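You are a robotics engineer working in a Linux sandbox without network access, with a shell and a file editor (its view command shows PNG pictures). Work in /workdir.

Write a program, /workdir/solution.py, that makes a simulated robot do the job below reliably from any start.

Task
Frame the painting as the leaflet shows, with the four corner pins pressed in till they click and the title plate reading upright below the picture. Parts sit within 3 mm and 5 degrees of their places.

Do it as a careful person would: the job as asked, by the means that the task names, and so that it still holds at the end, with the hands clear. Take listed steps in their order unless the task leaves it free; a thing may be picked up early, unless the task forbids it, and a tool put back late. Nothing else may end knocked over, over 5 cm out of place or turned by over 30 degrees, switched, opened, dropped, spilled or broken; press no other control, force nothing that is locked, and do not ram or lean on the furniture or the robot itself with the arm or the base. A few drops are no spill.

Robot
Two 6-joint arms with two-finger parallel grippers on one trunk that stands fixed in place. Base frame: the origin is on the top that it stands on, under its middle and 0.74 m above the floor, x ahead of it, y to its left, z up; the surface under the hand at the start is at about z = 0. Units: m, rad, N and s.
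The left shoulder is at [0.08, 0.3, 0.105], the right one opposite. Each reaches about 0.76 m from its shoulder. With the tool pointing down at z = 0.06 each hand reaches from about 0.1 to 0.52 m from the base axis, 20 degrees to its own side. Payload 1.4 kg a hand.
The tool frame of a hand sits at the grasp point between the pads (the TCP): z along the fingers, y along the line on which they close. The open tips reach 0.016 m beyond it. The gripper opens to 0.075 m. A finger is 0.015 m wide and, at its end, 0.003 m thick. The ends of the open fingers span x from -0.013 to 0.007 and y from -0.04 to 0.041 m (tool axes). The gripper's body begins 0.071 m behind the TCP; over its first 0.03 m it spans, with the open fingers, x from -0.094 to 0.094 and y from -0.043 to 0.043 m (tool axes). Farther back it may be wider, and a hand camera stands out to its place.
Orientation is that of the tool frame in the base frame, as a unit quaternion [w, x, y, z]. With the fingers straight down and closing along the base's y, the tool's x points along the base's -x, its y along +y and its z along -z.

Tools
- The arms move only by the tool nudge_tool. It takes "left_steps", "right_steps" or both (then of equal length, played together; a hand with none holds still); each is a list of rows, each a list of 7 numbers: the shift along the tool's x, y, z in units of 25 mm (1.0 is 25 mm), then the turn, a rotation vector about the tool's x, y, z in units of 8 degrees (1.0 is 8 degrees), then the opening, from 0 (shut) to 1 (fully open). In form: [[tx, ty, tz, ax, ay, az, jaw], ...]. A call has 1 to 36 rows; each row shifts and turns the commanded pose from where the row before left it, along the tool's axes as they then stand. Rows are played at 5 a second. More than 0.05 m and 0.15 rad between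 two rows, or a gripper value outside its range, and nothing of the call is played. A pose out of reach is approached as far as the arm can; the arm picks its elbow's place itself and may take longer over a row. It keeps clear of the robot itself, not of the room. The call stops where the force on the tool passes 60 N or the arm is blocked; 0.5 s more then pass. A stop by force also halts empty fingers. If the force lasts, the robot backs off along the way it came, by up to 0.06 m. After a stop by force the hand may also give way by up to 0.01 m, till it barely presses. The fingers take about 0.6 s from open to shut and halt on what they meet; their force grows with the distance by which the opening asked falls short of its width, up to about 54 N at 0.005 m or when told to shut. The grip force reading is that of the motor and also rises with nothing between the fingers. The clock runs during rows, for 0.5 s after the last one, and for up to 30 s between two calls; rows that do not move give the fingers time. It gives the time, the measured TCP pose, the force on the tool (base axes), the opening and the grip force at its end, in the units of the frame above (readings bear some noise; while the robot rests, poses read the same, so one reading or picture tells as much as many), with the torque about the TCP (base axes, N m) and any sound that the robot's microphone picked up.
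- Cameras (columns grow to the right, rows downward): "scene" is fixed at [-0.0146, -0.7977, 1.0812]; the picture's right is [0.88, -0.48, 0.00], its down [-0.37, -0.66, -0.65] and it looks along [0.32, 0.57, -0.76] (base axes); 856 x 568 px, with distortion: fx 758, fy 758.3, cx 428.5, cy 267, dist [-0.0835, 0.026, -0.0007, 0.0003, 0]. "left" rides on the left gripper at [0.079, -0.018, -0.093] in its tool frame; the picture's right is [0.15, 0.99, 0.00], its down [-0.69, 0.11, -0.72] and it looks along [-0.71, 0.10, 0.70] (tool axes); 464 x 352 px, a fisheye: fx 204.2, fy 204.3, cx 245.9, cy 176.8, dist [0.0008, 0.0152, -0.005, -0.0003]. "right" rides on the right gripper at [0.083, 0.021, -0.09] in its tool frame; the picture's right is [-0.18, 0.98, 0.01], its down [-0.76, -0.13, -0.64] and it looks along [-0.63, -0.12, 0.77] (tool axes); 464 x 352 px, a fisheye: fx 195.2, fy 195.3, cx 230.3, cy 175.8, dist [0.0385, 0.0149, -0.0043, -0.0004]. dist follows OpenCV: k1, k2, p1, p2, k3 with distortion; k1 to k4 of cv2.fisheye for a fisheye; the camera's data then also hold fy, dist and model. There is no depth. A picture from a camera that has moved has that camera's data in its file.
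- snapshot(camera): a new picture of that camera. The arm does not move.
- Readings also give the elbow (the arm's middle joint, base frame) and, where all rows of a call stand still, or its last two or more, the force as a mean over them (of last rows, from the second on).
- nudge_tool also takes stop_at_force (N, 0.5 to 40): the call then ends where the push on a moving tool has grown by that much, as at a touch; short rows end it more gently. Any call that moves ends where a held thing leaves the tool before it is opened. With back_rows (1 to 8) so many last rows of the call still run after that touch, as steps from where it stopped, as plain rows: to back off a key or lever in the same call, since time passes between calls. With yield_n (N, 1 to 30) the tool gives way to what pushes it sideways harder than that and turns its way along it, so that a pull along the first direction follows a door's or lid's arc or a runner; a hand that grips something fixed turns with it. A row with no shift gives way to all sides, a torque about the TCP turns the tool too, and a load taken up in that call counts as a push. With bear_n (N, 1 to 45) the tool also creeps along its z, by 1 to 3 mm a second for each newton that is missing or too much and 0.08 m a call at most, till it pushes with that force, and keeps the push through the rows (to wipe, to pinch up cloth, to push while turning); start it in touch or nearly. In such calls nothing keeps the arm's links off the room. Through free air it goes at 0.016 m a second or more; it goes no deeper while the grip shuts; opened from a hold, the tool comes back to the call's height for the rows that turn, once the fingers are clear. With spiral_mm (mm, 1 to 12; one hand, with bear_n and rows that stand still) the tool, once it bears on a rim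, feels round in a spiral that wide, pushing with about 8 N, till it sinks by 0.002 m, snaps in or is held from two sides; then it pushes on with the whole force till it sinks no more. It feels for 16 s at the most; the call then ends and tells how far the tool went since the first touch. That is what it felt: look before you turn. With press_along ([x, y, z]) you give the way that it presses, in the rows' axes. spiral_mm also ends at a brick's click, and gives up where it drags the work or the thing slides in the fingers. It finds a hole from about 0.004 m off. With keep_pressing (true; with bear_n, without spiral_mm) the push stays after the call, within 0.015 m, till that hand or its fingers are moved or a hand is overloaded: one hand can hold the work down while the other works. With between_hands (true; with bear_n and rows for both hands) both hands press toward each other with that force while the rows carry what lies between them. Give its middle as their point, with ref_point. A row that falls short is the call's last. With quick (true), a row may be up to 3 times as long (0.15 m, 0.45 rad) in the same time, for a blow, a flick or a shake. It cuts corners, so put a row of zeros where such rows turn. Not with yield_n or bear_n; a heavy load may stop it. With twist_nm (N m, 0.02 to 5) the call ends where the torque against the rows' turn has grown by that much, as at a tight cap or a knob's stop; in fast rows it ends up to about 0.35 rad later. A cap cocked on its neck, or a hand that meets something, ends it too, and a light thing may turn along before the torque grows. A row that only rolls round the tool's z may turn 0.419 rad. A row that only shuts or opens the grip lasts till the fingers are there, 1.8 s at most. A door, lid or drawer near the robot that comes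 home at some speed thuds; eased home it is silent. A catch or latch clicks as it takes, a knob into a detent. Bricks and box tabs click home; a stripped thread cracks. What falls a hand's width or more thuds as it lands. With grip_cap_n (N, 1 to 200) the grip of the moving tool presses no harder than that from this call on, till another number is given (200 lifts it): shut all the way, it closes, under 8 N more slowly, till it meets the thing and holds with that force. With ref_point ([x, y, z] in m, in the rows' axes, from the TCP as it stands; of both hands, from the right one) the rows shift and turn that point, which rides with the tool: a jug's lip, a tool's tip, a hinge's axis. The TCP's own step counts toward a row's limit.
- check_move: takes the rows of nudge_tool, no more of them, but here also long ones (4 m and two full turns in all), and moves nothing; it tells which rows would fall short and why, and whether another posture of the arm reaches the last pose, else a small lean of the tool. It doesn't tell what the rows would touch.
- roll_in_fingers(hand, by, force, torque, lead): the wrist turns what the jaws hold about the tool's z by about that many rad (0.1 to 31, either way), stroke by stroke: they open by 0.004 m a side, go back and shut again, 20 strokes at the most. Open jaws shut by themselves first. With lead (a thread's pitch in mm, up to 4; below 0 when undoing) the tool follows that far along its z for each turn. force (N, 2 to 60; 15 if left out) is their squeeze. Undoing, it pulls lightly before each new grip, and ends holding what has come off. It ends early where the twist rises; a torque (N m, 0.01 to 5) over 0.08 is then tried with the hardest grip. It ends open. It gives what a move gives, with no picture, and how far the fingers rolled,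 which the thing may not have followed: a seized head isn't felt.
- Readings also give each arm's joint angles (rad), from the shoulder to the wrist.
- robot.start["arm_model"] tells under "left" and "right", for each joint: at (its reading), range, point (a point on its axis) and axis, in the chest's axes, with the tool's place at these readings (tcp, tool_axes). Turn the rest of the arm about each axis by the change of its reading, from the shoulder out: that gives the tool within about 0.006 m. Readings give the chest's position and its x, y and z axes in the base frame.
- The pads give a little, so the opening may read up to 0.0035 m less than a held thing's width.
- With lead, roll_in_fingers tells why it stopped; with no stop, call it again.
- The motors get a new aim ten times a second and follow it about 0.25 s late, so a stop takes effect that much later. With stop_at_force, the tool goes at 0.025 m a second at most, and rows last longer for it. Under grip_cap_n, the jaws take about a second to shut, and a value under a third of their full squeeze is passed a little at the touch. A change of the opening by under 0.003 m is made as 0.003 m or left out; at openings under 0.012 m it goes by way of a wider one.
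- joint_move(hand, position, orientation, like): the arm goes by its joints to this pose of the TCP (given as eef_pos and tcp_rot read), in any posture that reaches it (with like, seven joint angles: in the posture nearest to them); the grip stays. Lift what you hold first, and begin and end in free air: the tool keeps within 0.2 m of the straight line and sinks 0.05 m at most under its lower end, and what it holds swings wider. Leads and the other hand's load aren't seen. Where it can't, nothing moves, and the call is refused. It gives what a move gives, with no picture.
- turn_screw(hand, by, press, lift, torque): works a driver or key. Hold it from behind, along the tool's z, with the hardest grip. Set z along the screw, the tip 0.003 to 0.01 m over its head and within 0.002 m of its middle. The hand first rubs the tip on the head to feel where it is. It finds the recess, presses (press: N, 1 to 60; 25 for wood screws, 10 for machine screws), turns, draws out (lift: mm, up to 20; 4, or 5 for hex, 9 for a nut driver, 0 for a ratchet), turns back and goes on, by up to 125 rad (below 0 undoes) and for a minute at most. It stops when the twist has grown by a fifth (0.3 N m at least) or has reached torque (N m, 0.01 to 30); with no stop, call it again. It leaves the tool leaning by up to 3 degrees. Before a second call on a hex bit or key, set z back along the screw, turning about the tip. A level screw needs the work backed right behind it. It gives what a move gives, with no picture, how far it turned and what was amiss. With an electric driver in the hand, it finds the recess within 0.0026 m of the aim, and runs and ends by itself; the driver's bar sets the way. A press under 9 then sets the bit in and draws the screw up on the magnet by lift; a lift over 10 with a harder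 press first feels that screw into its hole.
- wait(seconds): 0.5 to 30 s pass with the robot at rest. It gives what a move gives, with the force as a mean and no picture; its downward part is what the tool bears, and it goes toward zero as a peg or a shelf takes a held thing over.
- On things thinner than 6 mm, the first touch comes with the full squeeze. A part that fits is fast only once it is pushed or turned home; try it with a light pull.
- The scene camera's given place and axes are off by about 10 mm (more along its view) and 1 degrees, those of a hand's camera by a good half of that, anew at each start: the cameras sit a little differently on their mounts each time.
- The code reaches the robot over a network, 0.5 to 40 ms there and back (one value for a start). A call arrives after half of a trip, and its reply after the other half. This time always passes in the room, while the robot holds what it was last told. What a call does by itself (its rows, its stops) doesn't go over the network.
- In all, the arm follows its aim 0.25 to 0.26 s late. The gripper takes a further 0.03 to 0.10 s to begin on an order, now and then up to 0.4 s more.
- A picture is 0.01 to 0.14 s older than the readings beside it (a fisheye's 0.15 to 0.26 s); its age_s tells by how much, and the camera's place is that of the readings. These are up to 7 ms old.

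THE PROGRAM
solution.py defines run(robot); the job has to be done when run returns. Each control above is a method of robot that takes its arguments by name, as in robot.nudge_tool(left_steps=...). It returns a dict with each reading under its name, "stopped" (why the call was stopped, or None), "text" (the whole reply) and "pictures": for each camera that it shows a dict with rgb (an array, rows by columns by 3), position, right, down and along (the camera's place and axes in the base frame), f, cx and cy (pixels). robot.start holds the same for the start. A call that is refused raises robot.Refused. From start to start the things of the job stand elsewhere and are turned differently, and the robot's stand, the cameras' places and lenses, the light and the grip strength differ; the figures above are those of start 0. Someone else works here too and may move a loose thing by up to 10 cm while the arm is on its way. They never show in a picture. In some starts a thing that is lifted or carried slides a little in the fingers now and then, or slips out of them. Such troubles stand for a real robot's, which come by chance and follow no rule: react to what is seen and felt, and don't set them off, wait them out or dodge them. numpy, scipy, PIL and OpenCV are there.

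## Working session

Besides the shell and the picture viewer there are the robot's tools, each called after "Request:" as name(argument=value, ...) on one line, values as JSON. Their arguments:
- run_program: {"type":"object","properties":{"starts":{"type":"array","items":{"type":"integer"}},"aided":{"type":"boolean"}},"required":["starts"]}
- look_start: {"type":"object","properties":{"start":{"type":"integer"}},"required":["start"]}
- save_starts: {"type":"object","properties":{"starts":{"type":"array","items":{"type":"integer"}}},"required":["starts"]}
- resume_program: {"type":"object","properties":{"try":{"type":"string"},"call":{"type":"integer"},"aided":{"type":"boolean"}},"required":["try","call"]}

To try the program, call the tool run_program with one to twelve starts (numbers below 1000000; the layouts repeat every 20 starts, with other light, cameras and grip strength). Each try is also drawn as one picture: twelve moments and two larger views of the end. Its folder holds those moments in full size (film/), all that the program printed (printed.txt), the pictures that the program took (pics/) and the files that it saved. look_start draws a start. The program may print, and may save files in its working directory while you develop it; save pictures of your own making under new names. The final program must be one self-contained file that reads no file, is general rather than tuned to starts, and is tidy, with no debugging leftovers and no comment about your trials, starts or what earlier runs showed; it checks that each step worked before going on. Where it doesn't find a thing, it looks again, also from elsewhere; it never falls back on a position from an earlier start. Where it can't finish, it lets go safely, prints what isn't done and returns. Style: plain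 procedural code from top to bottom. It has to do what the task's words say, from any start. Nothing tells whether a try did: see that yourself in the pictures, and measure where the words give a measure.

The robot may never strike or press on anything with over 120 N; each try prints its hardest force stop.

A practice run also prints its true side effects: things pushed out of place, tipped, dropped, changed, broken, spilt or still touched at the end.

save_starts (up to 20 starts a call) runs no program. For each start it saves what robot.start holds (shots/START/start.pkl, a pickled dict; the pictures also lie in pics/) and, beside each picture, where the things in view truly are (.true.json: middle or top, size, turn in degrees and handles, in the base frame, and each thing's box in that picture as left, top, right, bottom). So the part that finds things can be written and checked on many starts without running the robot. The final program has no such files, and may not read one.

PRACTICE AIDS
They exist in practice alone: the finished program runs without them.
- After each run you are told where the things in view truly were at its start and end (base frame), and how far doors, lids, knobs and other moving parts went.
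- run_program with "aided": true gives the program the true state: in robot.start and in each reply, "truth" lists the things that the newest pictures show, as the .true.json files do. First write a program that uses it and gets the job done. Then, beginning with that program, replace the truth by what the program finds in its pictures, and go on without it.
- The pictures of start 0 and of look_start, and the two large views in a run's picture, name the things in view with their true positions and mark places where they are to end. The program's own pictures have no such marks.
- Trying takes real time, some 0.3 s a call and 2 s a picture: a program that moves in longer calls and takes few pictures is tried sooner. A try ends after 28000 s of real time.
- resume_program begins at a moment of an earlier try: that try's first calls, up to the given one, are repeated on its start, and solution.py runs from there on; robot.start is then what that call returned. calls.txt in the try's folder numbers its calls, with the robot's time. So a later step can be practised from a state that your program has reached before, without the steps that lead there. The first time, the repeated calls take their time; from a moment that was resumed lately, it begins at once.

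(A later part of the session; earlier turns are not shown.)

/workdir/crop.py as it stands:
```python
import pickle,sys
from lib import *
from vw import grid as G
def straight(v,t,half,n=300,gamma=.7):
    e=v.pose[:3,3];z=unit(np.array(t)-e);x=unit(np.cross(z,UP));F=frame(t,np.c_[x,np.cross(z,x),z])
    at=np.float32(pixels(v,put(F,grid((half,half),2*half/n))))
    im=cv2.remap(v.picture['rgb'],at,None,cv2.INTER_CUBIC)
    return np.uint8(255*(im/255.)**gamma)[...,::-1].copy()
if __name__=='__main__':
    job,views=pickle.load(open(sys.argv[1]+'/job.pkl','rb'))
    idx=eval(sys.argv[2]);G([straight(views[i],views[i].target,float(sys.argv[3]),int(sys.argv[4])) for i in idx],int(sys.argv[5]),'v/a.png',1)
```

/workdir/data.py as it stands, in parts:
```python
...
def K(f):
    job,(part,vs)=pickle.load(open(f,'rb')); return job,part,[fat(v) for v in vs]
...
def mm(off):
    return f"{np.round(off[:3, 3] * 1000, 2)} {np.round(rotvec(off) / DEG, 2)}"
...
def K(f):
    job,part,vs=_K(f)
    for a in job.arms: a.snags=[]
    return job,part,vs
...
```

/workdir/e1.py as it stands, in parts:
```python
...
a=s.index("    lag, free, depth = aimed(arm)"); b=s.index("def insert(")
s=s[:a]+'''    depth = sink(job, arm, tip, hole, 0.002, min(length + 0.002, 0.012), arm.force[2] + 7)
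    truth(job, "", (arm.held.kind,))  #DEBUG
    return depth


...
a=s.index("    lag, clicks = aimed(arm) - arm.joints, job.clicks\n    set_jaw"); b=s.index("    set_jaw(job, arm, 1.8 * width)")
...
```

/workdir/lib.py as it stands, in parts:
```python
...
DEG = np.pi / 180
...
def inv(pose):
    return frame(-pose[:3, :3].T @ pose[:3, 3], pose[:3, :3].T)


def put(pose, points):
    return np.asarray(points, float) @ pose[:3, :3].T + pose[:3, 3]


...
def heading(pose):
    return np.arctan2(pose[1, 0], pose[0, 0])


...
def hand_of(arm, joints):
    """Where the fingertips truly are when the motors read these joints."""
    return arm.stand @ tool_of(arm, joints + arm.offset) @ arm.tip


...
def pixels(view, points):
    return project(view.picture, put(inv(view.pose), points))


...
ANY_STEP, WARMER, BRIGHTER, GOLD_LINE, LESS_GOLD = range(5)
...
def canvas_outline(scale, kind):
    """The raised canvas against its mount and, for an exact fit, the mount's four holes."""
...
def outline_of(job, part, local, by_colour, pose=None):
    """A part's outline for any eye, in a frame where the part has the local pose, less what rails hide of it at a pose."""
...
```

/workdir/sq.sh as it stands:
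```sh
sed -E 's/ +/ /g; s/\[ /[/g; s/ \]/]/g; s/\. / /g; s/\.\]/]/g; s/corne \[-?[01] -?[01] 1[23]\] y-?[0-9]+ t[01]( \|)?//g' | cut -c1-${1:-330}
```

```bash
cd /workdir && cat runs/061_start55/out.txt | bash sq.sh 230 | head -150
```

```text
calibrated 20 0.9688 [0.7 1 0.6 0.6 0.6 0.6] [True, True]
=== MARK calibrate call 43 t 81.2 real 56 cpu 13
=== MARK find_all call 65 t 147.3 real 124 cpu 33
=== MARK clear_the_way call 77 t 201.2 real 153 cpu 37
drilled [1.93, 0.0]
=== MARK sort_long_rails call 82 t 216.1 real 162 cpu 38
clear corner pin [0.173 0.133 -0.001] 3.1
take corner pin left score 0.78 [2.15 -2.14 0.02] [0.58 0.01 1.8] cost 3.1 [0.3 -0.02 -0.95]
 down [0.5 0.5 0.41] [-0.14 0.15 -0.13] 1 False opening 0.0147 0.0157 [0.9 -0.17 0.77] [-0.23 0.17 -0.13]
 in hand 0.75 [0.04 0.41 -0.25] [0.02 0.41 0.24] 0.0147
plan long rail [-0.223 -0.004 -0.009] (3.0, True)
take long rail left score 0.66 [8.3 -1.61 -0.03] [-0.03 0.01 0.72] cost 3.0 [0 -0 -1]
 down [-0.15 0.71 -0.95] [0 0.1 -0.26] 0 False opening 0.0225 0.0233 [-0.34 0.19 -1.66] [0.18 0.05 -0.26]
 in hand 0.63 [-10.87 -0.1 -0.54] [-0.12 0.89 -0.35] 0.0225
 see long rail True [[1.9, -0.2, -0.2], [1.9, -1.0, -0.2]]
 T paint [1 -1 1] long [2 -1 9] y0 t0
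 poke left [-0.15 0.09 -0.98] [-0.85 0.49 0.17] [-0.4 -0.3 -4.3] [5.7 -4.89 -0.12]
 see long rail True [[0.6, -0.6, -0.1], [0.6, -1.2, -0.0]]
 T paint [-1 0 1] long [0 -1 9] y0 t0
 creep [-0.3 0 0] 4.8
 not at its place corner pin 0.26
 not at its place corner pin 0.58
plan long rail [-0.288 0.066 -0.009] (4.2, True)
take long rail left score 0.78 [-3.31 -1.28 0.94] [0.06 -0.06 0.15] cost 4.2 [0.31 -0.03 -0.95]
 down [-0.36 -0.37 -0.32] [-0.05 0.21 0.03] 1 False opening 0.0226 0.0233 [-1.28 -0.99 -1] [-0.13 0.16 -0.01]
 in hand 0.65 [1.11 -0.05 0.27] [-0.2 0.43 -0.11] 0.0226
 see long rail True [[2.9, -3.8, 0.1], [2.5, 11.2, 0.1]]
 T paint [1 -0 -1] drill [3 3 13] y3 t3 | long [-0 -0 9] y0 t0
TROUBLE the long rail does not lie along the canvas
=== MARK build_frame call 208 t 512.7 real 404 cpu 83
 see long rail True [[0.8, -0.3, -0.2], [0.8, -1.0, -0.2]]
 T paint [-0 1 1] drill [3 3 13] y3 t3 | long [0 -0 9] y0 t0
plan long rail [0.003 -0.099 0.004] (2.8, True)
take long rail left score 0.74 [0.71 -0.81 0.98] [-0.03 -0.49 0.8] cost 2.8 [-0 -0.03 -1]
 down [-0.74 -0.55 -0.2] [0.28 0.01 -0.06] 1 False opening 0.0225 0.0233 [-0.26 -0.08 -0.12] [0.14 -0.07 -0]
 in hand 0.69 [-3.12 0.21 -0.42] [-0.23 0.65 -0.14] 0.0225
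 see long rail True [[0.9, -2.2, -0.0], [0.7, 7.3, -0.1]]
 T paint [-1 0 -1] drill [1 3 13] y2 t3 | long [0 -0 9] y0 t0
 draw long rail left 0.0093 [-0.1 -16.2 0.1]
 see long rail False [[7.3, -0.5, -0.1], [7.3, -0.5, 0.0]]
 T paint [-1 1 -0] drill [2 -19 4] y0 t27 | long [-0 -0 9] y0 t0
TROUBLE the long rail does not lie as it should
=== MARK build_frame call 275 t 656.5 real 513 cpu 98
 see long rail True [[0.2, -0.7, -0.4], [0.2, -1.0, -0.3]]
 T paint [-0 -1 1] drill [1 -19 4] y0 t27 | long [0 -0 9] y0 t0
 not at its place long rail 0.35
plan long rail [0.004 -0.121 -0.014] (10.7, True)
 not at its place long rail 0.5
plan long rail [-0.005 -0.12 0.005] None
 poke left [0 0 -1] [0.08 -1 0] [-2.7 -0.1 0] [4.69 1.42 3.1]
plan long rail [0.003 -0.125 0.009] None
 poke left [0.28 0.19 -0.94] [-0.77 -0.53 -0.34] [1 0.1 -1.6] [3.36 2.11 -0.12]
plan long rail [0.011 -0.134 0.009] None
 poke left [0 0 -1] [0.08 -1 0] [-0 -1 0.5] [4.01 1.56 -0.29]
plan long rail [0.013 -0.146 0.009] None
 poke left [0 0 -1] [0.07 -1 0] [0.2 0.1 -0.2] [3.56 -0.54 -0.09]
 not at its place long rail 0.51
plan long rail [0.016 -0.165 -0.009] (2.7, True)
take long rail left score 0.82 [-6.87 0.21 -0.25] [1.66 0.4 0] cost 2.7 [0 -0.01 -1]
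 down [0.21 0.09 1.01] [0.05 -0.19 -0.3] 1 False opening 0.0226 0.0233 [-0.11 0.95 0.09] [-0.08 -0.2 -0.3]
 in hand 0.74 [2.66 -0.15 -1.02] [-0.28 -0.13 -0.23] 0.0226
 see long rail True [[2.4, 1.0, -0.2], [2.4, 1.1, -0.1]]
 T paint [-0 0 1] drill [3 1 9] y0 t0 | long [0 -1 9] y0 t0
 poke left [0 0 -1] [-1 -0 0] [0.1 -1.1 -1.6] [2.52 -3.55 0.31]
 see long rail True [[1.2, 0.7, -0.1], [1.2, 1.3, -0.1]]
 T paint [-1 -1 0] drill [1 1 9] y0 t0 | long [1 -1 9] y0 t0
plan short rail [0.223 -0 -0.009] (2.9, True)
take short rail left score 0.73 [-0.29 -0.61 0.02] [-0.02 -0 0.12] cost 2.9 [-0 0 -1]
 down [0.31 0.7 1.09] [0.03 -0.15 -0.15] 1 False opening 0.0223 0.0233 [-0.03 1.32 0.97] [0 -0.1 -0.38]
 in hand 0.77 [-2.71 0.22 0.72] [-0.14 0.73 -0.31] 0.0223
 lowered [7.7 -12 17.8] 0.71 swept [-2.3 -11.5 17.5] -1.89 down [-7.1 -9.9 11.7] 0.85 back [2.4 -9.8 11.7] -1.07 see short rail True [[-0.2, -10.6, 7.8], [-0.2, -10.6, 7.9]]
 T paint [0 -0 -1] drill [1 1 9] y0 t0 | long [1 -0 9] y0 t0 | short [-1 -10 18] y-1 t0
 poke left [-0.09 0.15 -0.98] [-0.49 0.85 0.17] [-1.8 0.2 -0.5] [-2.68 2.2 -0.89]
 see short rail True [[-0.4, 0.6, -0.3], [-0.1, 0.6, -1.1]]
 T paint [-1 -1 -1] drill [0 1 9] y0 t0 | long [1 -0 9] y0 t0 | short [-1 1 9] y-1 t0
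plan short rail [0.436 -0.163 -0.013] (3.6, True)
take short rail left score 0.72 [0.92 0.22 -0.01] [-0.02 0.01 0.5] cost 3.6 [0 -0 -1]
 down [-0.3 -0.82 0.83] [0.07 -0.58 0.11] 5 False opening 0.0226 0.0233 [0.49 3.78 1.01] [-1.1 -0.24 0.05]
 in hand 0.58 [0.18 0.16 -3.76] [-0.19 -1.21 -0.46] 0.0226
 lowered [-6.3 -12.2 17.6] 0.98 swept [2.8 -13 14.5] -0.55 down [6.3 -10.6 13.5] -1.47 back [-3.6 -10.8 13.5] -1.28 see short rail True [[3.5, -8.8, 9.4], [4.5, -8.8, 11.9]]
 T paint [2 0 -1] drill [1 1 9] y0 t0 | long [1 -0 9] y0 t0 | short [-1 1 9] y-1 t0 | short [2 -8 20] y-1 t19
TROUBLE the short rail does not drop into the notches
=== MARK build_frame call 525 t 1278.6 real 1018 cpu 201
clear short rail [-0.127 -0.008 0.009] 2.4
take short rail left score 0.76 [-3.21 -2.3 1.64] [6.64 0.55 0.49] cost 2.4 [0.01 -0 -1]
 down [-0.4 0.32 1.06] [0.03 -0.21 -0.39] 2 False opening 0.0261 0.0233 [-0.74 -0.3 0.88] [0.03 -0.2 -0.22]
clear short rail [-0.125 -0.009 0.01] 3.2
take short rail left score 0.71 [-4.36 2.2 1.2] [-0.66 1.63 -0.4] cost 3.2 [0.01 -0 -1]
 down [0.59 0.03 -0.62] [-0.25 -0.02 0.08] 2 False opening 0.0226 0.0233 [1.07 0.05 -1.03] [-0.18 0.01 0.03]
 in hand 0.84 [-0.59 -0.04 -2.06] [-0.12 0.97 -0.4] 0.0226
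 see long rail True [[1.7, -1.1, -0.1], [1.7, -0.4, 0.0]]
 T paint [-1 1 1] drill [2 1 9] y0 t0 | long [0 -0 9] y0 t0 | short [0 1 9] y0 t0
 see long rail True [[0.7, 0.9, 0.1], [0.7, 0.7, -0.1]]
 T paint [-1 -1 1] drill [1 1 9] y0 t0 | long [1 -0 9] y0 t0 | short [0 -0 9] y0 t0
 see short rail True [[1.9, 0.0, -0.7], [0.1, 0.0, -0.3]]
 T paint [-0 -1 -1] drill [1 1 9] y0 t0 | long [1 -0 9] y0 t0 | short [0 0 9] y0 t0
plan short rail [-0.065 -0.226 -0.013] (2.8, True)
take short rail left score 0.85 [-3.77 -2.13 0.01] [0.03 0 -0.15] cost 2.8 [-0 0 -1]
 down [0.38 0.29 1.25] [-0.11 0.1 0.33] 2 False opening 0.0225 0.0233 [0.7 -0.38 1.08] [-0.1 0.02 0.33]
 in hand 0.72 [-1.75 0.11 -1.41] [-0.03 0.54 0.29] 0.0225
 lowered [-6.5 -11.8 18.5] 1.18 swept [4.8 -10.3 17.3] -0.78 down [7.4 -11.5 12.4] -1.35 back [-2.4 -13.6 11.8] -0.35 see short rail False [[-4.4, 184.0, 11.9], [-0.5, -211.3, 11.7]]
 T paint [1 -0 -2] drill [0 1 9] y0 t0 | long [1 -0 9] y0 t0 | short [0 0 9] y-1 t0 | short [-0 -17 21] y0 t3
TROUBLE the short rail does not lie as it should
=== MARK build_frame call 611 t 1505.6 real 1216 cpu 255
clear short rail [-0.128 -0.015 0.01] 2.3
take short rail left score 0.77 [-2.85 -1.83 -2.37] [1.72 -0.71 0.52] cost 2.3 [-0.01 0 -1]
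 down [-0.41 -0.57 0.59] [0.12 0.31 0.08] 1 False opening 0.0225 0.0233 [0.18 0.65 0.54] [0.12 0.3 -0.27]
 in hand 0.87 [1.24 0.03 1.24] [-0.29 -0.58 -0.01] 0.0225
 see long rail True [[1.4, -0.7, -0.1], [1.4, 0.1, -0.0]]
 T paint [0 1 0] drill [-0 0 9] y0 t0 | long [0 -0 9] y0 t0 | short [-1 1 9] y-1 t0
 see long rail True [[-0.0, 0.3, -0.2], [-0.1, 1.2, -0.2]]
 T paint [-1 -1 -0] drill [-1 0 9] y0 t0 | long [1 -0 9] y0 t0 | short [-1 0 9] y-1 t0
 see short rail True [[-0.1, 0.0, -1.0], [0.5, 0.0, -1.1]]
 T paint [1 -1 -1] drill [-1 0 9] y0 t0 | long [1 -0 9] y0 t0 | short [-1 0 9] y-1 t0
plan short rail [-0.163 -0.205 -0.013] (2.7, True)
take short rail left score 0.85 [-7.77 -0.1 0.04] [-0.04 -0.01 0.24] cost 2.7 [-0 -0 -1]
 down [0.17 -0.07 0.66] [-0.04 0 0.44] 1 False opening 0.0226 0.0233 [-0.17 -0.32 0.46] [-0.04 0 0.32]
 in hand 0.73 [0.95 0.05 -1.02] [-0.06 0.55 0.39] 0.0225
 lowered [-6.7 -12.1 18.2] 0.78 swept [3.1 -11.2 16.3] -0.43 down [9 -10.8 12.1] -1.23 back [-3.5 -12.5 12.1] -1.49 see short rail False [[-5.4, 185.0, 12.8], [-2.3, -210.2, 11.3]]
 T paint [1 0 -2] drill [-1 0 9] y0 t0 | long [4 -0 9] y-1 t0 | short [1 -0 9] y-2 t0 | short [-1 -17 21] y0 t3
TROUBLE the short rail does not lie as it should
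=== MARK build_frame call 697 t 1714.9 real 1407 cpu 287
clear short rail [-0.129 -0.017 0.011] 2.2
take short rail left score 0.76 [-2.49 -1.54 -1.71] [2.85 0.99 0.1] cost 2.2 [0.04 -0 -1]
 down [-0.6 0.16 -0.52] [-0.31 -0.57 -0.17] 0 False opening 0.0226 0.0233 [-0.93 -0.3 -1] [-0.37 -0.55 -0.05]
 in hand 0.86 [-0.47 -0.02 3.12] [-0.33 -0.54 -0.12] 0.0225
 see long rail True [[3.7, 0.8, -0.2], [3.7, -0.2, -0.1]]
 T paint [0 1 2] drill [-0 0 9] y0 t0 | long [3 -0 9] y-1 t0 | short [1 0 9] y-2 t0
 see long rail True [[-0.3, 0.5, -0.1], [-0.3, 1.0, -0.1]]
 T paint [2 -1 0] drill [-1 0 9] y0 t0 | long [4 -0 9] y-1 t0 | short [1 -0 9] y-2 t0
 see short rail True [[-1.1, 0.1, -0.9], [2.7, 0.1, -1.2]]
 T paint [0 1 -0] drill [-0 0 9] y0 t0 | long [3 -0 9] y-1 t0 | short [1 -0 9] y-2 t0
plan short rail [-0.162 -0.205 -0.013] (2.7, True)
take short rail left score 0.84 [-5.18 -2 -0.03] [0.02 -0.04 0.4] cost 2.7 [-0 -0 -1]
 down [0.82 -0.09 0.63] [0.52 -0.07 -0.01] 2 False opening 0.0225 0.0233 [0.54 0.28 0.6] [0.46 0.03 -0.12]
 in hand 0.75 [-0.07 0.1 -0.18] [-0.13 -0.07 -0.16] 0.0225
 lowered [-7.2 -11.3 17.6] 0.83 swept [5.5 -11.9 15.8] -0.32 down [9.3 -10.5 11.7] -1.48 back [-2.6 -11.4 12.3] -1.12 see short rail True [[0.9, -14.5, 6.1], [-2.3, -14.8, 15.6]]
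 T paint [-2 1 -1] drill [1 1 9] y0 t0 | long [6 0 9] y-1 t0 | short [2 1 9] y-2 t0 | short [-0 -15 21] y0 t3
TROUBLE the short rail does not drop into the notches
=== MARK build_frame call 773 t 1878.2 real 1576 cpu 319
clear short rail [-0.129 -0.012 0.011] 2.3
take short rail left score 0.78 [-1.98 -2.78 -0.64] [3.2 -0.26 0.74] cost 2.3 [0.01 -0 -1]
 down [-0.7 -0.15 0.66] [-0.24 0.13 0.02] 1 False opening 0.0226 0.0233 [-0.42 0.77 -0.07] [-0.19 -0.03 -0.32]
 in hand 0.82 [-0.17 0.11 2.7] [-0.32 -0.72 -0.18] 0.0225
 see long rail True [[6.4, 1.2, -0.2], [6.4, -0.1, -0.1]]
 T paint [0 0 0] drill [1 1 9] y0 t0 | long [6 0 9] y-1 t0 | short [2 1 9] y-2 t0
 poke left [-0.15 0.09 -0.98] [-0.85 0.49 0.17] [0.4 -0.1 -2] [5.64 -5.2 0.1]
 see long rail True [[3.9, -0.7, -0.2], [3.9, -0.4, -0.0]]
 T paint [0 -1 0] drill [0 1 9] y0 t0 | long [4 -1 9] y0 t0 | short [2 -0 9] y-1 t0
 see long rail True [[0.3, 0.2, -0.2], [0.3, 0.4, -0.1]]
```

```bash
cd /workdir && cat src/50_painting.py; cat data.py; cat t46.py; ls runs/061_start55/ | tr '\n' ' '
```

```text
# ---------------------------------------------------------------- the painting as a landmark

TEXEL = 0.0005
AHEAD = flat(0.38, 0, 0.01, -np.pi / 2)  # the middle of the arms' reach, where the search begins


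def canvas_outline(scale, kind):
    """The raised canvas against its mount and, for an exact fit, the mount's four holes."""
    def outline_for(eye):
        rows = []
        for a, b in zip(SIGNS, SIGNS[1:] + SIGNS[:1]):
            out = np.r_[np.add(a, b) / 2, 0]
            a, b = np.r_[a * CANVAS, 0] * scale, np.r_[b * CANVAS, 0] * scale
            top = UP * CANVAS_TOP * scale * ((eye - a) @ out < 0)
            rows.append(edge(a + top, b + top, out, kind))
        if kind == ANY_STEP:
            rows += [rim(np.r_[sign * CORNER, 0] * scale, HOLE_RADIUS * scale, count=24) for sign in SIGNS]
        return np.vstack(rows)
    return outline_for


def spot_painting(view, guess, scale, span, turns):
    """Search round a guess for sky over grass inside a brown border. Returns the pose and the likeness."""
    cell = 0.004
    x, y, _ = np.moveaxis(grid(MOUNT * scale + 0.012, cell) / scale, -1, 0)
    pattern = np.zeros(x.shape + (2,), np.float32) + np.float32([0.12, 0.3])
    pattern[(abs(x) < MOUNT[0]) & (abs(y) < MOUNT[1])] = (0.3, 0.3)
    inside = (abs(x) < CANVAS[0]) & (abs(y) < CANVAS[1])
    pattern[inside] = (-0.1, -0.12)
    pattern[inside & (y < -0.018)] = (-0.15, 0.7)
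    weights = np.float32([1, 0.4])
    places, best = grid(MOUNT * scale + 0.012 + span, cell), (-1.0, guess)
    for angle in turns:
        plane = guess @ turn(z=angle)
        seen = sample(hues(blur(view.log, 1)), pixels(view, put(plane, places)))
        _, score, _, (column, row) = cv2.minMaxLoc(cv2.matchTemplate(seen * weights, pattern * weights, cv2.TM_CCOEFF_NORMED))
        if score > best[0]:
            best = score, plane @ frame(places[row + x.shape[0] // 2, column + x.shape[1] // 2])
    return best[1], best[0]


def painting_by_edges(job, view, guess):
    """The painting's pose as one view has it, or None."""
    leeway = np.r_[[0.02] * 3, [4 * DEG] * 3]
    pose, _ = fit([view], guess, canvas_outline(job.scale, WARMER), leeway, (14, 9, 5, 3))
    pose, share = fit([view], pose, canvas_outline(job.scale, ANY_STEP), leeway, (2, 1.5))
    return pose if share > 0.6 else None


def find_painting(job):
    """Find the painting roughly with the scene camera or, where that leaves doubt, with the hands' cameras."""
    best, patch = 0.0, np.vstack([np.zeros(3), grid((0.15, 0.25), 0.05).reshape(-1, 3)])
    for y in (None, 0.06, -0.06, 0.3, -0.3):
        view = look(job, "scene") if y is None else close_look(job, patch + AHEAD[:3, 3] + (0, y, 0), 0.27, height=0.11)
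        if view is not None:
            pose, likeness = spot_painting(view, AHEAD, job.scale, np.array([0.45, 0.2]), np.arange(-30, 31, 3) * DEG)
            if likeness > best:
                best, job.painting, job.site, job.board = likeness, pose, pose, pose
        if best > 0.5:
            break
    if best < 0.35:
        raise Trouble("the painting was not found")


def detail(grey):
    """Fine structure with shading and exposure taken out, as bytes."""
    band = blur(grey, 0.7) - blur(grey, 4)
    return np.uint8(np.clip(128 + 45 * band / np.sqrt(blur(band * band, 6) + 0.02 ** 2), 0, 255))


def grey(view):
    return view.log @ np.float32([0.5, 0.4, 0.1])


def learn_canvas(job, views):
    """Merge views whose poses are known into a picture of the canvas, and pick spots on it to track."""
    places = grid(CANVAS, TEXEL) + UP * CANVAS_TOP
    points = put(job.painting, places * job.scale)
    total, weights = 0.0, 1e-12
    for view in views:
        at = pixels(view, points)
        clear = sample(blur(cv2.erode(view.clear, np.ones((25, 25)), borderValue=0), 4), at)
        weight = clear * ((view.pose[2, 3] - points[..., 2]) / norm(points - view.pose[:3, 3]) ** 2) ** 4
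        total, weights = total + weight * sample(grey(view), at), weights + weight
    job.canvas = np.float32(total / weights)
    inner = np.uint8((np.abs(places[..., :2]) < CANVAS - 0.007).all(-1))
    spots = cv2.goodFeaturesToTrack(blur(job.canvas, 1), 450, 0.002, 9, mask=inner, blockSize=11)[:, 0].astype(int)
    job.spots = places[spots[:, 1], spots[:, 0]]


def follow_spots(job, view, levels):
    """Find the canvas's spots in a view, starting from where its pose puts them. Returns points and pixels."""
    height, width = view.clear.shape
    coarse = np.stack(np.meshgrid(np.arange(0.5, width, 2), np.arange(0.5, height, 2)), -1)
    place = on_plane(view, coarse, job.painting @ frame(UP * CANVAS_TOP * job.scale))[..., :2] / job.scale
    texel = cv2.resize(np.float32((place + CANVAS) / TEXEL), (2 * width, 2 * height))
    drawn = cv2.resize(cv2.remap(job.canvas, texel, None, cv2.INTER_LINEAR, borderMode=cv2.BORDER_REPLICATE), (width, height), interpolation=cv2.INTER_AREA)
    shown = view.clear * np.uint8((np.abs(cv2.resize(place, (width, height))) < CANVAS - 0.002).all(-1))
    pair = [detail(np.where(shown, image, blur(image * shown, 5) / (blur(shown, 5) + 1e-6))) for image in (drawn, grey(view))]
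    points = put(job.painting, job.spots * job.scale)
    points = points[sample(cv2.erode(shown, np.ones((7, 7))), pixels(view, points)) > 0]
    if len(points) == 0:
        return points, np.zeros((0, 2))
    found, status, error = cv2.calcOpticalFlowPyrLK(*pair, np.float32(pixels(view, points))[:, None], None, winSize=(11, 11), maxLevel=levels)
    good = (status.ravel() > 0) & (error.ravel() < 20)
    return points[good], found[good, 0]


def anchor(job, view):
    """Correct a view's pose by the canvas in it. Tells whether enough of the canvas was seen."""
    first = view.pose
    pivot = frame() if view.arm is None else inv(view.arm.mount)
    for levels in (2, 0):
        points, found = follow_spots(job, view, levels)

        def residuals(change):
            camera = nudged(first @ pivot, change) @ inv(pivot)
            return (project(view.picture, put(inv(camera), points)) - found).ravel() / 0.3, change / np.r_[[0.0015] * 3, [0.3 * DEG] * 3]

        change, _ = solve(residuals, 6)
        view.agree = (norm(residuals(change)[0].reshape(-1, 2)) < 1.5).sum()
        if view.agree < 25:
            view.pose = first
            return False
        view.pose = nudged(first @ pivot, change) @ inv(pivot)
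    return True




def follow_painting(job, view):
    """Put the painting, and all that sits on it, where the view's hand finds it. Tells whether it was seen."""
    reckoned = view.pose
    if not anchor(job, view):
        guess, likeness = spot_painting(view, job.painting, job.scale, 0.11, np.arange(-20, 21, 2) * DEG)
        pose = painting_by_edges(job, view, guess) if likeness > 0.35 else None
        view.pose = reckoned if pose is None else job.painting @ inv(pose) @ reckoned
        if pose is None or not anchor(job, view):
            view.pose = reckoned
            return False
    seen, felt = (camera @ inv(view.arm.mount) for camera in (view.pose, reckoned))
    change = flat(*felt[:3, 3], heading(felt @ inv(seen))) @ frame(-seen[:3, 3])
    job.painting, view.pose = change @ job.painting, change @ view.pose
    for part in job.parts:
        if part.seat is not None:
            part.pose = change @ part.pose
    return True
import glob
from crop import *
np.set_printoptions(precision=3,suppress=True,linewidth=200)
def fat(v):
    v.rgb=np.float32(v.picture['rgb']/getattr(v.arm,'cast',1));v.log=np.log(v.rgb+10);return v
def get(n):
    f=sorted(glob.glob(f'/workdir/runs/01[5-8]_start{n}/job.pkl'))[-1]
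    job,(cv,sv,t0,t1)=pickle.load(open(f,'rb'))
    balance_colours(job,[fat(v) for v in cv])
    return job,[fat(v) for v in sv],t0,t1
def show(job,part,v,pose,K=5,size=(300,300),centre=(0,0,0)):
    u=pixels(v,put(pose,centre));c=np.array(size)/2
    im=cv2.warpAffine(v.picture['rgb'],np.array([[K,0,c[0]-K*u[0]],[0,K,c[1]-K*u[1]]]),size,flags=cv2.INTER_CUBIC);im=np.uint8(255*(im/255)**.65)[...,::-1].copy()
    P=outline_of(job,part,pose,False)(v.pose[:3,3])[:,:3]
    for q,ok in zip(pixels(v,P),in_sight(v,P)): cv2.circle(im,np.int32(np.round((q-u)*K+c)),1,(0,255,0) if ok else (255,0,0),-1)
    return im
def K(f):
    job,(part,vs)=pickle.load(open(f,'rb')); return job,part,[fat(v) for v in vs]
def plan_crop(v,pose,half,n=160,gamma=.7):
    at=np.float32(pixels(v,put(pose,grid((half,half),2*half/n)[::-1])))
    return np.uint8(255*(cv2.remap(v.picture['rgb'],at,None,cv2.INTER_CUBIC)/255.)**gamma)[...,::-1].copy()
def mm(off):
    return f"{np.round(off[:3, 3] * 1000, 2)} {np.round(rotvec(off) / DEG, 2)}"
def fresh(part):
    q=make_part(part.name,part.kind); part.solids,part.points,part.boxes=q.solids,q.points,q.boxes
def show2(job,part,v,poses,marks,centre,K=5,size=(330,400)):
    u=pixels(v,centre);c=np.array(size)/2
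    im=cv2.warpAffine(v.picture['rgb'],np.array([[K,0,c[0]-K*u[0]],[0,K,c[1]-K*u[1]]]),size,flags=cv2.INTER_CUBIC);im=np.uint8(255*(im/255)**.65)[...,::-1].copy()
    for pose,col in zip(poses,[(0,255,0),(0,0,255)]):
        P=outline_of(job,part,pose,False)(v.pose[:3,3])[:,:3]
        for q,ok in zip(pixels(v,P),in_sight(v,P)): cv2.circle(im,np.int32(np.round((q-u)*K+c)),1,col if ok else (255,0,0),-1)
    for q in pixels(v,marks): cv2.circle(im,np.int32(np.round((q-u)*K+c)),1,(255,255,0),-1)
    return im
_K=K
def K(f):
    job,part,vs=_K(f)
    for a in job.arms: a.snags=[]
    return job,part,vs
_K2=K
def K(f):
    job,part,vs=_K2(f)
    job.site = getattr(job, "site", job.board); job.time = getattr(job, "time", 0.0)
    for p in job.parts: p.missed, p.creep, p.time = getattr(p, "missed", []), getattr(p, "creep", np.zeros(3)), getattr(p, "time", 0.0)
    return job,part,vs
from data import *
import sys
rows=[]
for f in sys.argv[1:]:
    job,part,vs=K(f)
    for v in vs[:2]:
        im=show(job,part,v,part.pose,K=2,size=(330,300)); cv2.putText(im,f[-22:-4],(5,15),0,.5,(0,0,255),1); rows.append(im)
cv2.imwrite('v/a.png',np.vstack([np.hstack((rows[i:i+4]+[rows[0]*0]*4)[:4]) for i in range(0,len(rows),4)]))
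calls.txt film film.png k001_again.pkl k002_again.pkl k003_again.pkl k004_again.pkl k005_again.pkl k006_again.pkl k007_again.pkl k008_again.pkl k009_again.pkl k010_again.pkl k011_again.pkl k012_again.pkl k013_hand.pkl k014_again.pkl k015_again.pkl k016_hand.pkl k017_rail.pkl k018_rail.pkl k019_again.pkl k020_again.pkl k021_again.pkl k022_again.pkl k023_again.pkl k024_again.pkl k025_hand.pkl k026_rail.pkl k027_again.pkl k028_again.pkl k029_rail.pkl k030_again.pkl k031_again.pkl k032_again.pkl k033_hand.pkl k034_rail.pkl k035_rail.pkl k036_again.pkl k037_rail.pkl k038_again.pkl k039_again.pkl k040_again.pkl k041_again.pkl k042_again.pkl k043_again.pkl k044_again.pkl k045_again.pkl k046_again.pkl k047_again.pkl k048_hand.pkl k049_rail.pkl k050_rail.pkl k051_again.pkl k052_again.pkl k053_again.pkl k054_hand.pkl k055_rail.pkl k056_rail.pkl k057_again.pkl k058_again.pkl k059_again.pkl k060_again.pkl k061_hand.pkl k062_rail.pkl k063_again.pkl k064_again.pkl k065_again.pkl k066_again.pkl k067_again.pkl k068_hand.pkl k069_rail.pkl k070_again.pkl k071_rail.pkl k072_again.pkl k073_rail.pkl k074_again.pkl k075_again.pkl k076_again.pkl k077_hand.pkl k078_rail.pkl k079_again.pkl k080_again.pkl k081_again.pkl k082_hand.pkl k083_rail.pkl k084_again.pkl k085_rail.pkl k086_again.pkl k087_rail.pkl k088_again.pkl k089_again.pkl k090_again.pkl k091_hand.pkl k092_rail.pkl k093_again.pkl k094_again.pkl k095_again.pkl k096_hand.pkl k097_rail.pkl k098_again.pkl k099_rail.pkl k100_again.pkl k101_rail.pkl k102_again.pkl k103_again.pkl k104_again.pkl k105_hand.pkl k106_rail.pkl k107_again.pkl k108_again.pkl k109_again.pkl k110_hand.pkl k111_rail.pkl k112_rail.pkl k113_again.pkl k114_rail.pkl k115_again.pkl k116_rail.pkl k117_again.pkl k118_again.pkl k119_again.pkl k120_hand.pkl k121_rail.pkl k122_again.pkl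 k123_again.pkl k124_again.pkl k125_hand.pkl k126_rail.pkl k127_rail.pkl k128_again.pkl k129_rail.pkl k130_again.pkl k131_rail.pkl k132_again.pkl k133_again.pkl k134_again.pkl k135_hand.pkl k136_rail.pkl k137_again.pkl k138_again.pkl k139_again.pkl log.pkl m208.pkl m275.pkl m43.pkl m525.pkl m611.pkl m65.pkl m697.pkl m77.pkl m773.pkl m82.pkl m871.pkl m964.pkl m978.pkl m981.pkl out.txt pics printed.txt solution.py 
```

```bash
cd /workdir && cat src/55_calibrate.py
```

```text
# ---------------------------------------------------------------- getting to know the arms

def study_postures(job, arm, picture, count):
    """Postures, as unlike each other as may be, from which the hand's camera sees most of the canvas."""
    rng = np.random.default_rng(0)
    border = put(job.painting, canvas_outline(job.scale, WARMER)(UP)[:, :3])
    blank = SimpleNamespace(picture=picture, clear=cv2.erode(hand_mask(arm, picture, FULL_OPENING), np.ones((21, 21)), borderValue=0))
    options = []
    for _ in range(2500):
        place = job.painting[:3, 3] + rng.uniform([-0.15, -0.35, 0.08], [0.1, 0.35, 0.17])
        bearing = math.atan2(*(place - arm.base)[1::-1])
        lean, side, roll = rng.uniform([-0.15, -0.5, -1.6], [0.6, 0.5, 1.6])
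        hand = flat(*place, bearing) @ turn(y=-lean) @ turn(x=side) @ turn(z=roll) @ DOWN
        joints = joints_for(arm, hand)
        if slack(arm, joints) > 0.08:
            blank.pose = hand @ arm.mount
            options.append((in_sight(blank, border).mean() - 1.5 * norm(blank.pose[:3, 3] - job.painting[:3, 3]), joints))
    options.sort(key=lambda option: -option[0])
    options = np.array([joints for _, joints in options[:70] if elbow_room(job, arm, joints, FULL_OPENING) > 0.04])
    chosen = [options[0]]
    while len(chosen) < count:
        chosen.append(options[cdist(options * [2, 2, 1, 2, 2, 1], np.multiply(chosen, [2, 2, 1, 2, 2, 1])).min(1).argmax()])
    return sorted(chosen, key=lambda joints: joints[5])


def stand_of(arm, errors):
    """How an arm stands, given its joint offsets and a small shift and tilt. It reads about true at its rest pose."""
    rest = joints_of(arm, frame((0.4, 0.3 * arm.side, 0.13)) @ DOWN)
    shift = (tool_of(arm, rest) - tool_of(arm, rest + errors[:6]))[:3, 3] + errors[6:9]
    return frame(arm.base + shift, rot([*errors[9:11], 0])) @ frame(-arm.base)


def fit_arms(job, views):
    """Fit the arms' errors, the camera mounts and the painting's place and scale to what the views saw of the painting."""
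    seen = [inv(job.painting) @ view.pose for view in views]
    leeway = np.r_[np.array([0.5, 0.5, 0.7, 3, 2, 3]) * DEG, [0.002] * 3, [0.3 * DEG] * 2, [0.005] * 3, [0.6 * DEG] * 3]

    def unpack(x):
        return flat(*(job.painting[:3, 3] + x[:3]), heading(job.painting) + x[3]), job.scale + x[4], dict(left=x[5:22], right=x[22:])

    def camera(painting, scale, local):
        return painting @ frame(local[:3, 3] * scale / job.scale, local[:3, :3])

    def residuals(x):
        painting, scale, own = unpack(x)
        stands = {arm.name: stand_of(arm, own[arm.name]) for arm in job.arms}
        misses = []
        for view, local in zip(views, seen):
            arm, errors = view.arm, own[view.arm.name]
            reckoned = nudged(stands[arm.name] @ tool_of(arm, view.joints + errors[:6]) @ arm.stated_mount, errors[11:])
            off = inv(reckoned) @ camera(painting, scale, local)
            misses.append(np.r_[off[:3, 3] / 0.001, rotvec(off) / (0.25 * DEG)])
        tips = [put(inv(arm.tip) @ nudged(arm.stated_mount, own[arm.name][11:]), arm.tips_seen) / 0.0003
                for arm in job.arms if arm.tips_seen is not None]
        return np.concatenate(misses), np.hstack([(painting[2, 3] - 0.012) / 0.01, (scale - 0.97) / 0.03, x[5:] / np.tile(leeway, 2), *tips])

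    x, _ = solve(residuals, 39, 6)
    job.misfit = residuals(x)[0].reshape(-1, 6)
    painting, scale, own = unpack(x)
    for view, local in zip(views, seen):
        view.pose = camera(painting, scale, local)
    job.site = job.board = painting @ inv(job.painting) @ job.site
    job.painting, job.scale, job.site[2, 3] = painting, scale, painting[2, 3]
    for arm in job.arms:
        arm.offset, arm.stand = own[arm.name][:6], stand_of(arm, own[arm.name])
        arm.mount = inv(arm.tip) @ nudged(arm.stated_mount, own[arm.name][11:])


def balance_colours(job, views):
    """From now on, the hands' pictures show the board as grey."""
    board = grid(BOARD * job.scale, 0.005).reshape(-1, 3)
    board = put(job.painting, board[~within(board, MOUNT + 0.01)] + UP * BOARD_TOP)
    for arm in job.arms:
        log = np.vstack([sample(view.log, pixels(view, board))[in_sight(view, board)] for view in views if view.arm is arm])
        arm.cast = arm.cast * np.exp(np.median(log - log.mean(1, keepdims=True), axis=0))


def see_fingertips(arm, views):
    """Where the middle between the open fingertips lies in the camera's frame, or None."""
    rgb = np.mean([view.rgb for view in views], axis=0)
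    view = SimpleNamespace(picture=arm.lens, rgb=rgb, pose=arm.mount, clear=np.ones(rgb.shape[:2], np.uint8))
    tip = np.array([(x, arm.opening / 2 + y, -back) for back, near, far, thick in FINGERTIP_AS_SEEN for x in (near, far) for y in (0, thick)])
    outline = np.vstack([silhouette([tip * (1, side, 1)], arm.mount[:3, 3], ANY_STEP) for side in (-1, 1)])
    pose, share = fit([view], frame(), lambda eye: outline[outline[:, 2] > -0.02], np.r_[[0.003] * 3, [1e-4] * 3], (5, 3, 2, 1.5))
    return put(inv(arm.mount), pose[:3, 3]) if share > 0.7 else None


def calibrate(job):
    """Look at the painting from many postures to learn where the hands and their cameras truly are."""
    every, views = [], []
    for arm in job.arms:
        park(job, other(job, arm))
        for joints in study_postures(job, arm, arm.lens, 10):
            travel(job, arm, joints, FULL_OPENING)
            view = look(job, arm.name)
            every.append(view)
            guess, _ = spot_painting(view, job.painting, job.scale, 0.06, np.arange(-10, 11, 2) * DEG)
            pose = painting_by_edges(job, view, guess)
            if pose is not None:
                view.pose = job.painting @ inv(pose) @ view.pose
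                views.append(view)
                fit_arms(job, views)
        if sum(view.arm is arm for view in views) < 3:
            raise Trouble(f"the {arm.name} camera could not make out the painting")
        arm.tips_seen = see_fingertips(arm, every[-10:])
    for _ in range(2):
        learn_canvas(job, views)
        for view in every:
            view.pose = hand_of(view.arm, view.joints) @ view.arm.mount
        views = [view for view in every if anchor(job, view) and anchor(job, view)] or views
        pose, _ = fit(views, job.painting, canvas_outline(job.scale, ANY_STEP), np.r_[[0.002] * 3, [DEG] * 3], (2, 1.5))
        for view in views:
            view.pose = job.painting @ inv(pose) @ view.pose
        fit_arms(job, views)
    learn_canvas(job, views)
    balance_colours(job, views)
    say("calibrated", len(views), round(job.scale, 4), np.sqrt((job.misfit ** 2).mean(0)).round(1), [arm.tips_seen is not None for arm in job.arms])  #DEBUG
    return views  #DEBUG


def make_job(robot):
    job = SimpleNamespace(robot=robot, arms=[make_arm(robot.start, name) for name in ("left", "right")], holds={}, clicks=0,
                          parts=[make_part(name, kind) for name, kind, count in KIT for _ in range(count)],
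                          painting=AHEAD, site=AHEAD, board=AHEAD, scale=0.97, dice=np.random.default_rng(0))
    take_readings(job, robot.start)
    for arm in job.arms:
        arm.lens = robot.start["pictures"][arm.name]
        arm.stated_mount = inv(arm.aim) @ stated_pose(arm.lens)
        arm.mount = inv(arm.tip) @ arm.stated_mount
    return job
```

```bash
cd /workdir && cat > t70.py <<'E'
from data import *
import sys
rows=[]
for f in sys.argv[1:]:
    job,part,vs=K(f); v=vs[0]; arm=v.arm
    hand=v.pose@inv(arm.mount); felt=hand_of(arm,v.joints)
    print(f[-13:], arm.name, 'joints',v.joints.round(2),'seen-felt',mm(inv(felt)@hand),'agree',getattr(v,'agree',None),'paint',job.painting[:3,3].round(4),round(heading(job.painting)/DEG,2),'grip',mm(part.grip))
    Kk=1.6
    im=cv2.resize(v.picture['rgb'],None,fx=Kk,fy=Kk,interpolation=cv2.INTER_CUBIC);im=np.uint8(255*(im/255)**.7)[...,::-1].copy()
    for P,col in ((outline_of(job,part,hand@part.grip,False)(v.pose[:3,3])[:,:3],(0,255,0)),(put(job.painting,canvas_outline(job.scale,ANY_STEP)(put(inv(job.painting),v.pose[:3,3]))[:,:3]),(0,0,255))):
        for q in pixels(v,P):
            if np.isfinite(q).all() and abs(q).max()<2000: cv2.circle(im,np.int32(np.round((q+.5)*Kk-.5)),1,col,-1)
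    cv2.putText(im,f[-22:-4],(5,15),0,.5,(0,0,255),1); rows.append(im)
cv2.imwrite('v/a.png',np.vstack([np.hstack((rows[i:i+2]+[rows[0]*0]*2)[:2]) for i in range(0,len(rows),2)]))
E
python3 t70.py runs/061_start55/k0{16,48,54,61}_hand.pkl runs/061_start55/k105_hand.pkl; python3 t70.py runs/061_start55/k0{25,33,77,91}_hand.pkl; python3 - <<'E'
from data import *
for n in (17,26,34,49,55,62,78,92,106):
    job,part,vs=K(f'runs/061_start55/k{n:03d}_rail.pkl'); print(n,job.painting[:3,3].round(4),round(heading(job.painting)/DEG,2))
E
```

```text
k016_hand.pkl left joints [-0.13  0.7   0.85 -1.62 -0.   -1.48] seen-felt [0. 0. 0.] [-0.75  0.56  0.01] agree 262 paint [0.412 0.296 0.005] -94.86 grip [-0.33  0.    7.06] [  -0.   -179.95   -0.  ]
k048_hand.pkl left joints [ 0.19 -0.1   1.9  -1.86  0.01  1.31] seen-felt [0. 0. 0.] [0.49 0.33 0.  ] agree 226 paint [0.411 0.298 0.008] -94.4 grip [-0.14  0.    8.81] [  0.  179.8   0. ]
k054_hand.pkl left joints [-0.23  0.39  1.31 -1.81 -0.26  0.19] seen-felt [0. 0. 0.] [-0.5   0.13 -0.04] agree 323 paint [0.412 0.297 0.009] -94.37 grip [-0.03  0.    5.69] [  0.  179.9   0. ]
k061_hand.pkl left joints [ 0.21  0.32  1.39 -1.85  0.27 -0.27] seen-felt [0. 0. 0.] [0.52 0.01 0.  ] agree 256 paint [0.412 0.299 0.008] -94.44 grip [-23.75   0.     5.63] [  0.   179.76   0.  ]
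k105_hand.pkl left joints [ 0.19  0.4   1.29 -1.84  0.27 -0.24] seen-felt [ 0. -0.  0.] [ 0.48 -0.08 -0.03] agree 204 paint [0.411 0.297 0.008] -94.59 grip [0.54 0.   5.32] [180.    -0.    -0.04]
k025_hand.pkl left joints [-0.16 -0.13  1.9  -1.81  0.31  1.67] seen-felt [0. 0. 0.] [ 0.52  0.33 -0.16] agree 228 paint [0.412 0.297 0.009] -94.73 grip [-21.58   0.    14.83] [  -0.   -161.84   -0.  ]
k033_hand.pkl left joints [ 0.19 -0.1   1.9  -1.86  0.01  1.34] seen-felt [ 0. -0.  0.] [0.52 0.25 0.  ] agree 211 paint [0.411 0.297 0.008] -94.71 grip [-0.27  0.    8.6 ] [-180.      0.     -0.12]
k077_hand.pkl left joints [ 0.19  0.41  1.27 -1.83  0.27 -0.25] seen-felt [ 0. -0.  0.] [ 0.59  0.01 -0.01] agree 192 paint [0.412 0.297 0.008] -94.68 grip [0.7 0.  5.8] [180.    -0.    -0.03]
k091_hand.pkl left joints [ 0.2   0.4   1.28 -1.84  0.27 -0.25] seen-felt [0. 0. 0.] [ 0.52 -0.18 -0.06] agree 198 paint [0.411 0.297 0.008] -94.7 grip [-0.17  0.    5.18] [180.    -0.    -0.01]
17 [0.411 0.298 0.008] -94.13
26 [0.411 0.297 0.009] -94.87
34 [0.413 0.297 0.009] -94.45
49 [0.412 0.297 0.008] -94.66
55 [0.412 0.297 0.01 ] -94.62
62 [0.41  0.297 0.009] -94.61
78 [0.411 0.297 0.01 ] -94.21
92 [0.411 0.297 0.01 ] -94.28
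106 [0.413 0.296 0.009] -94.85
```

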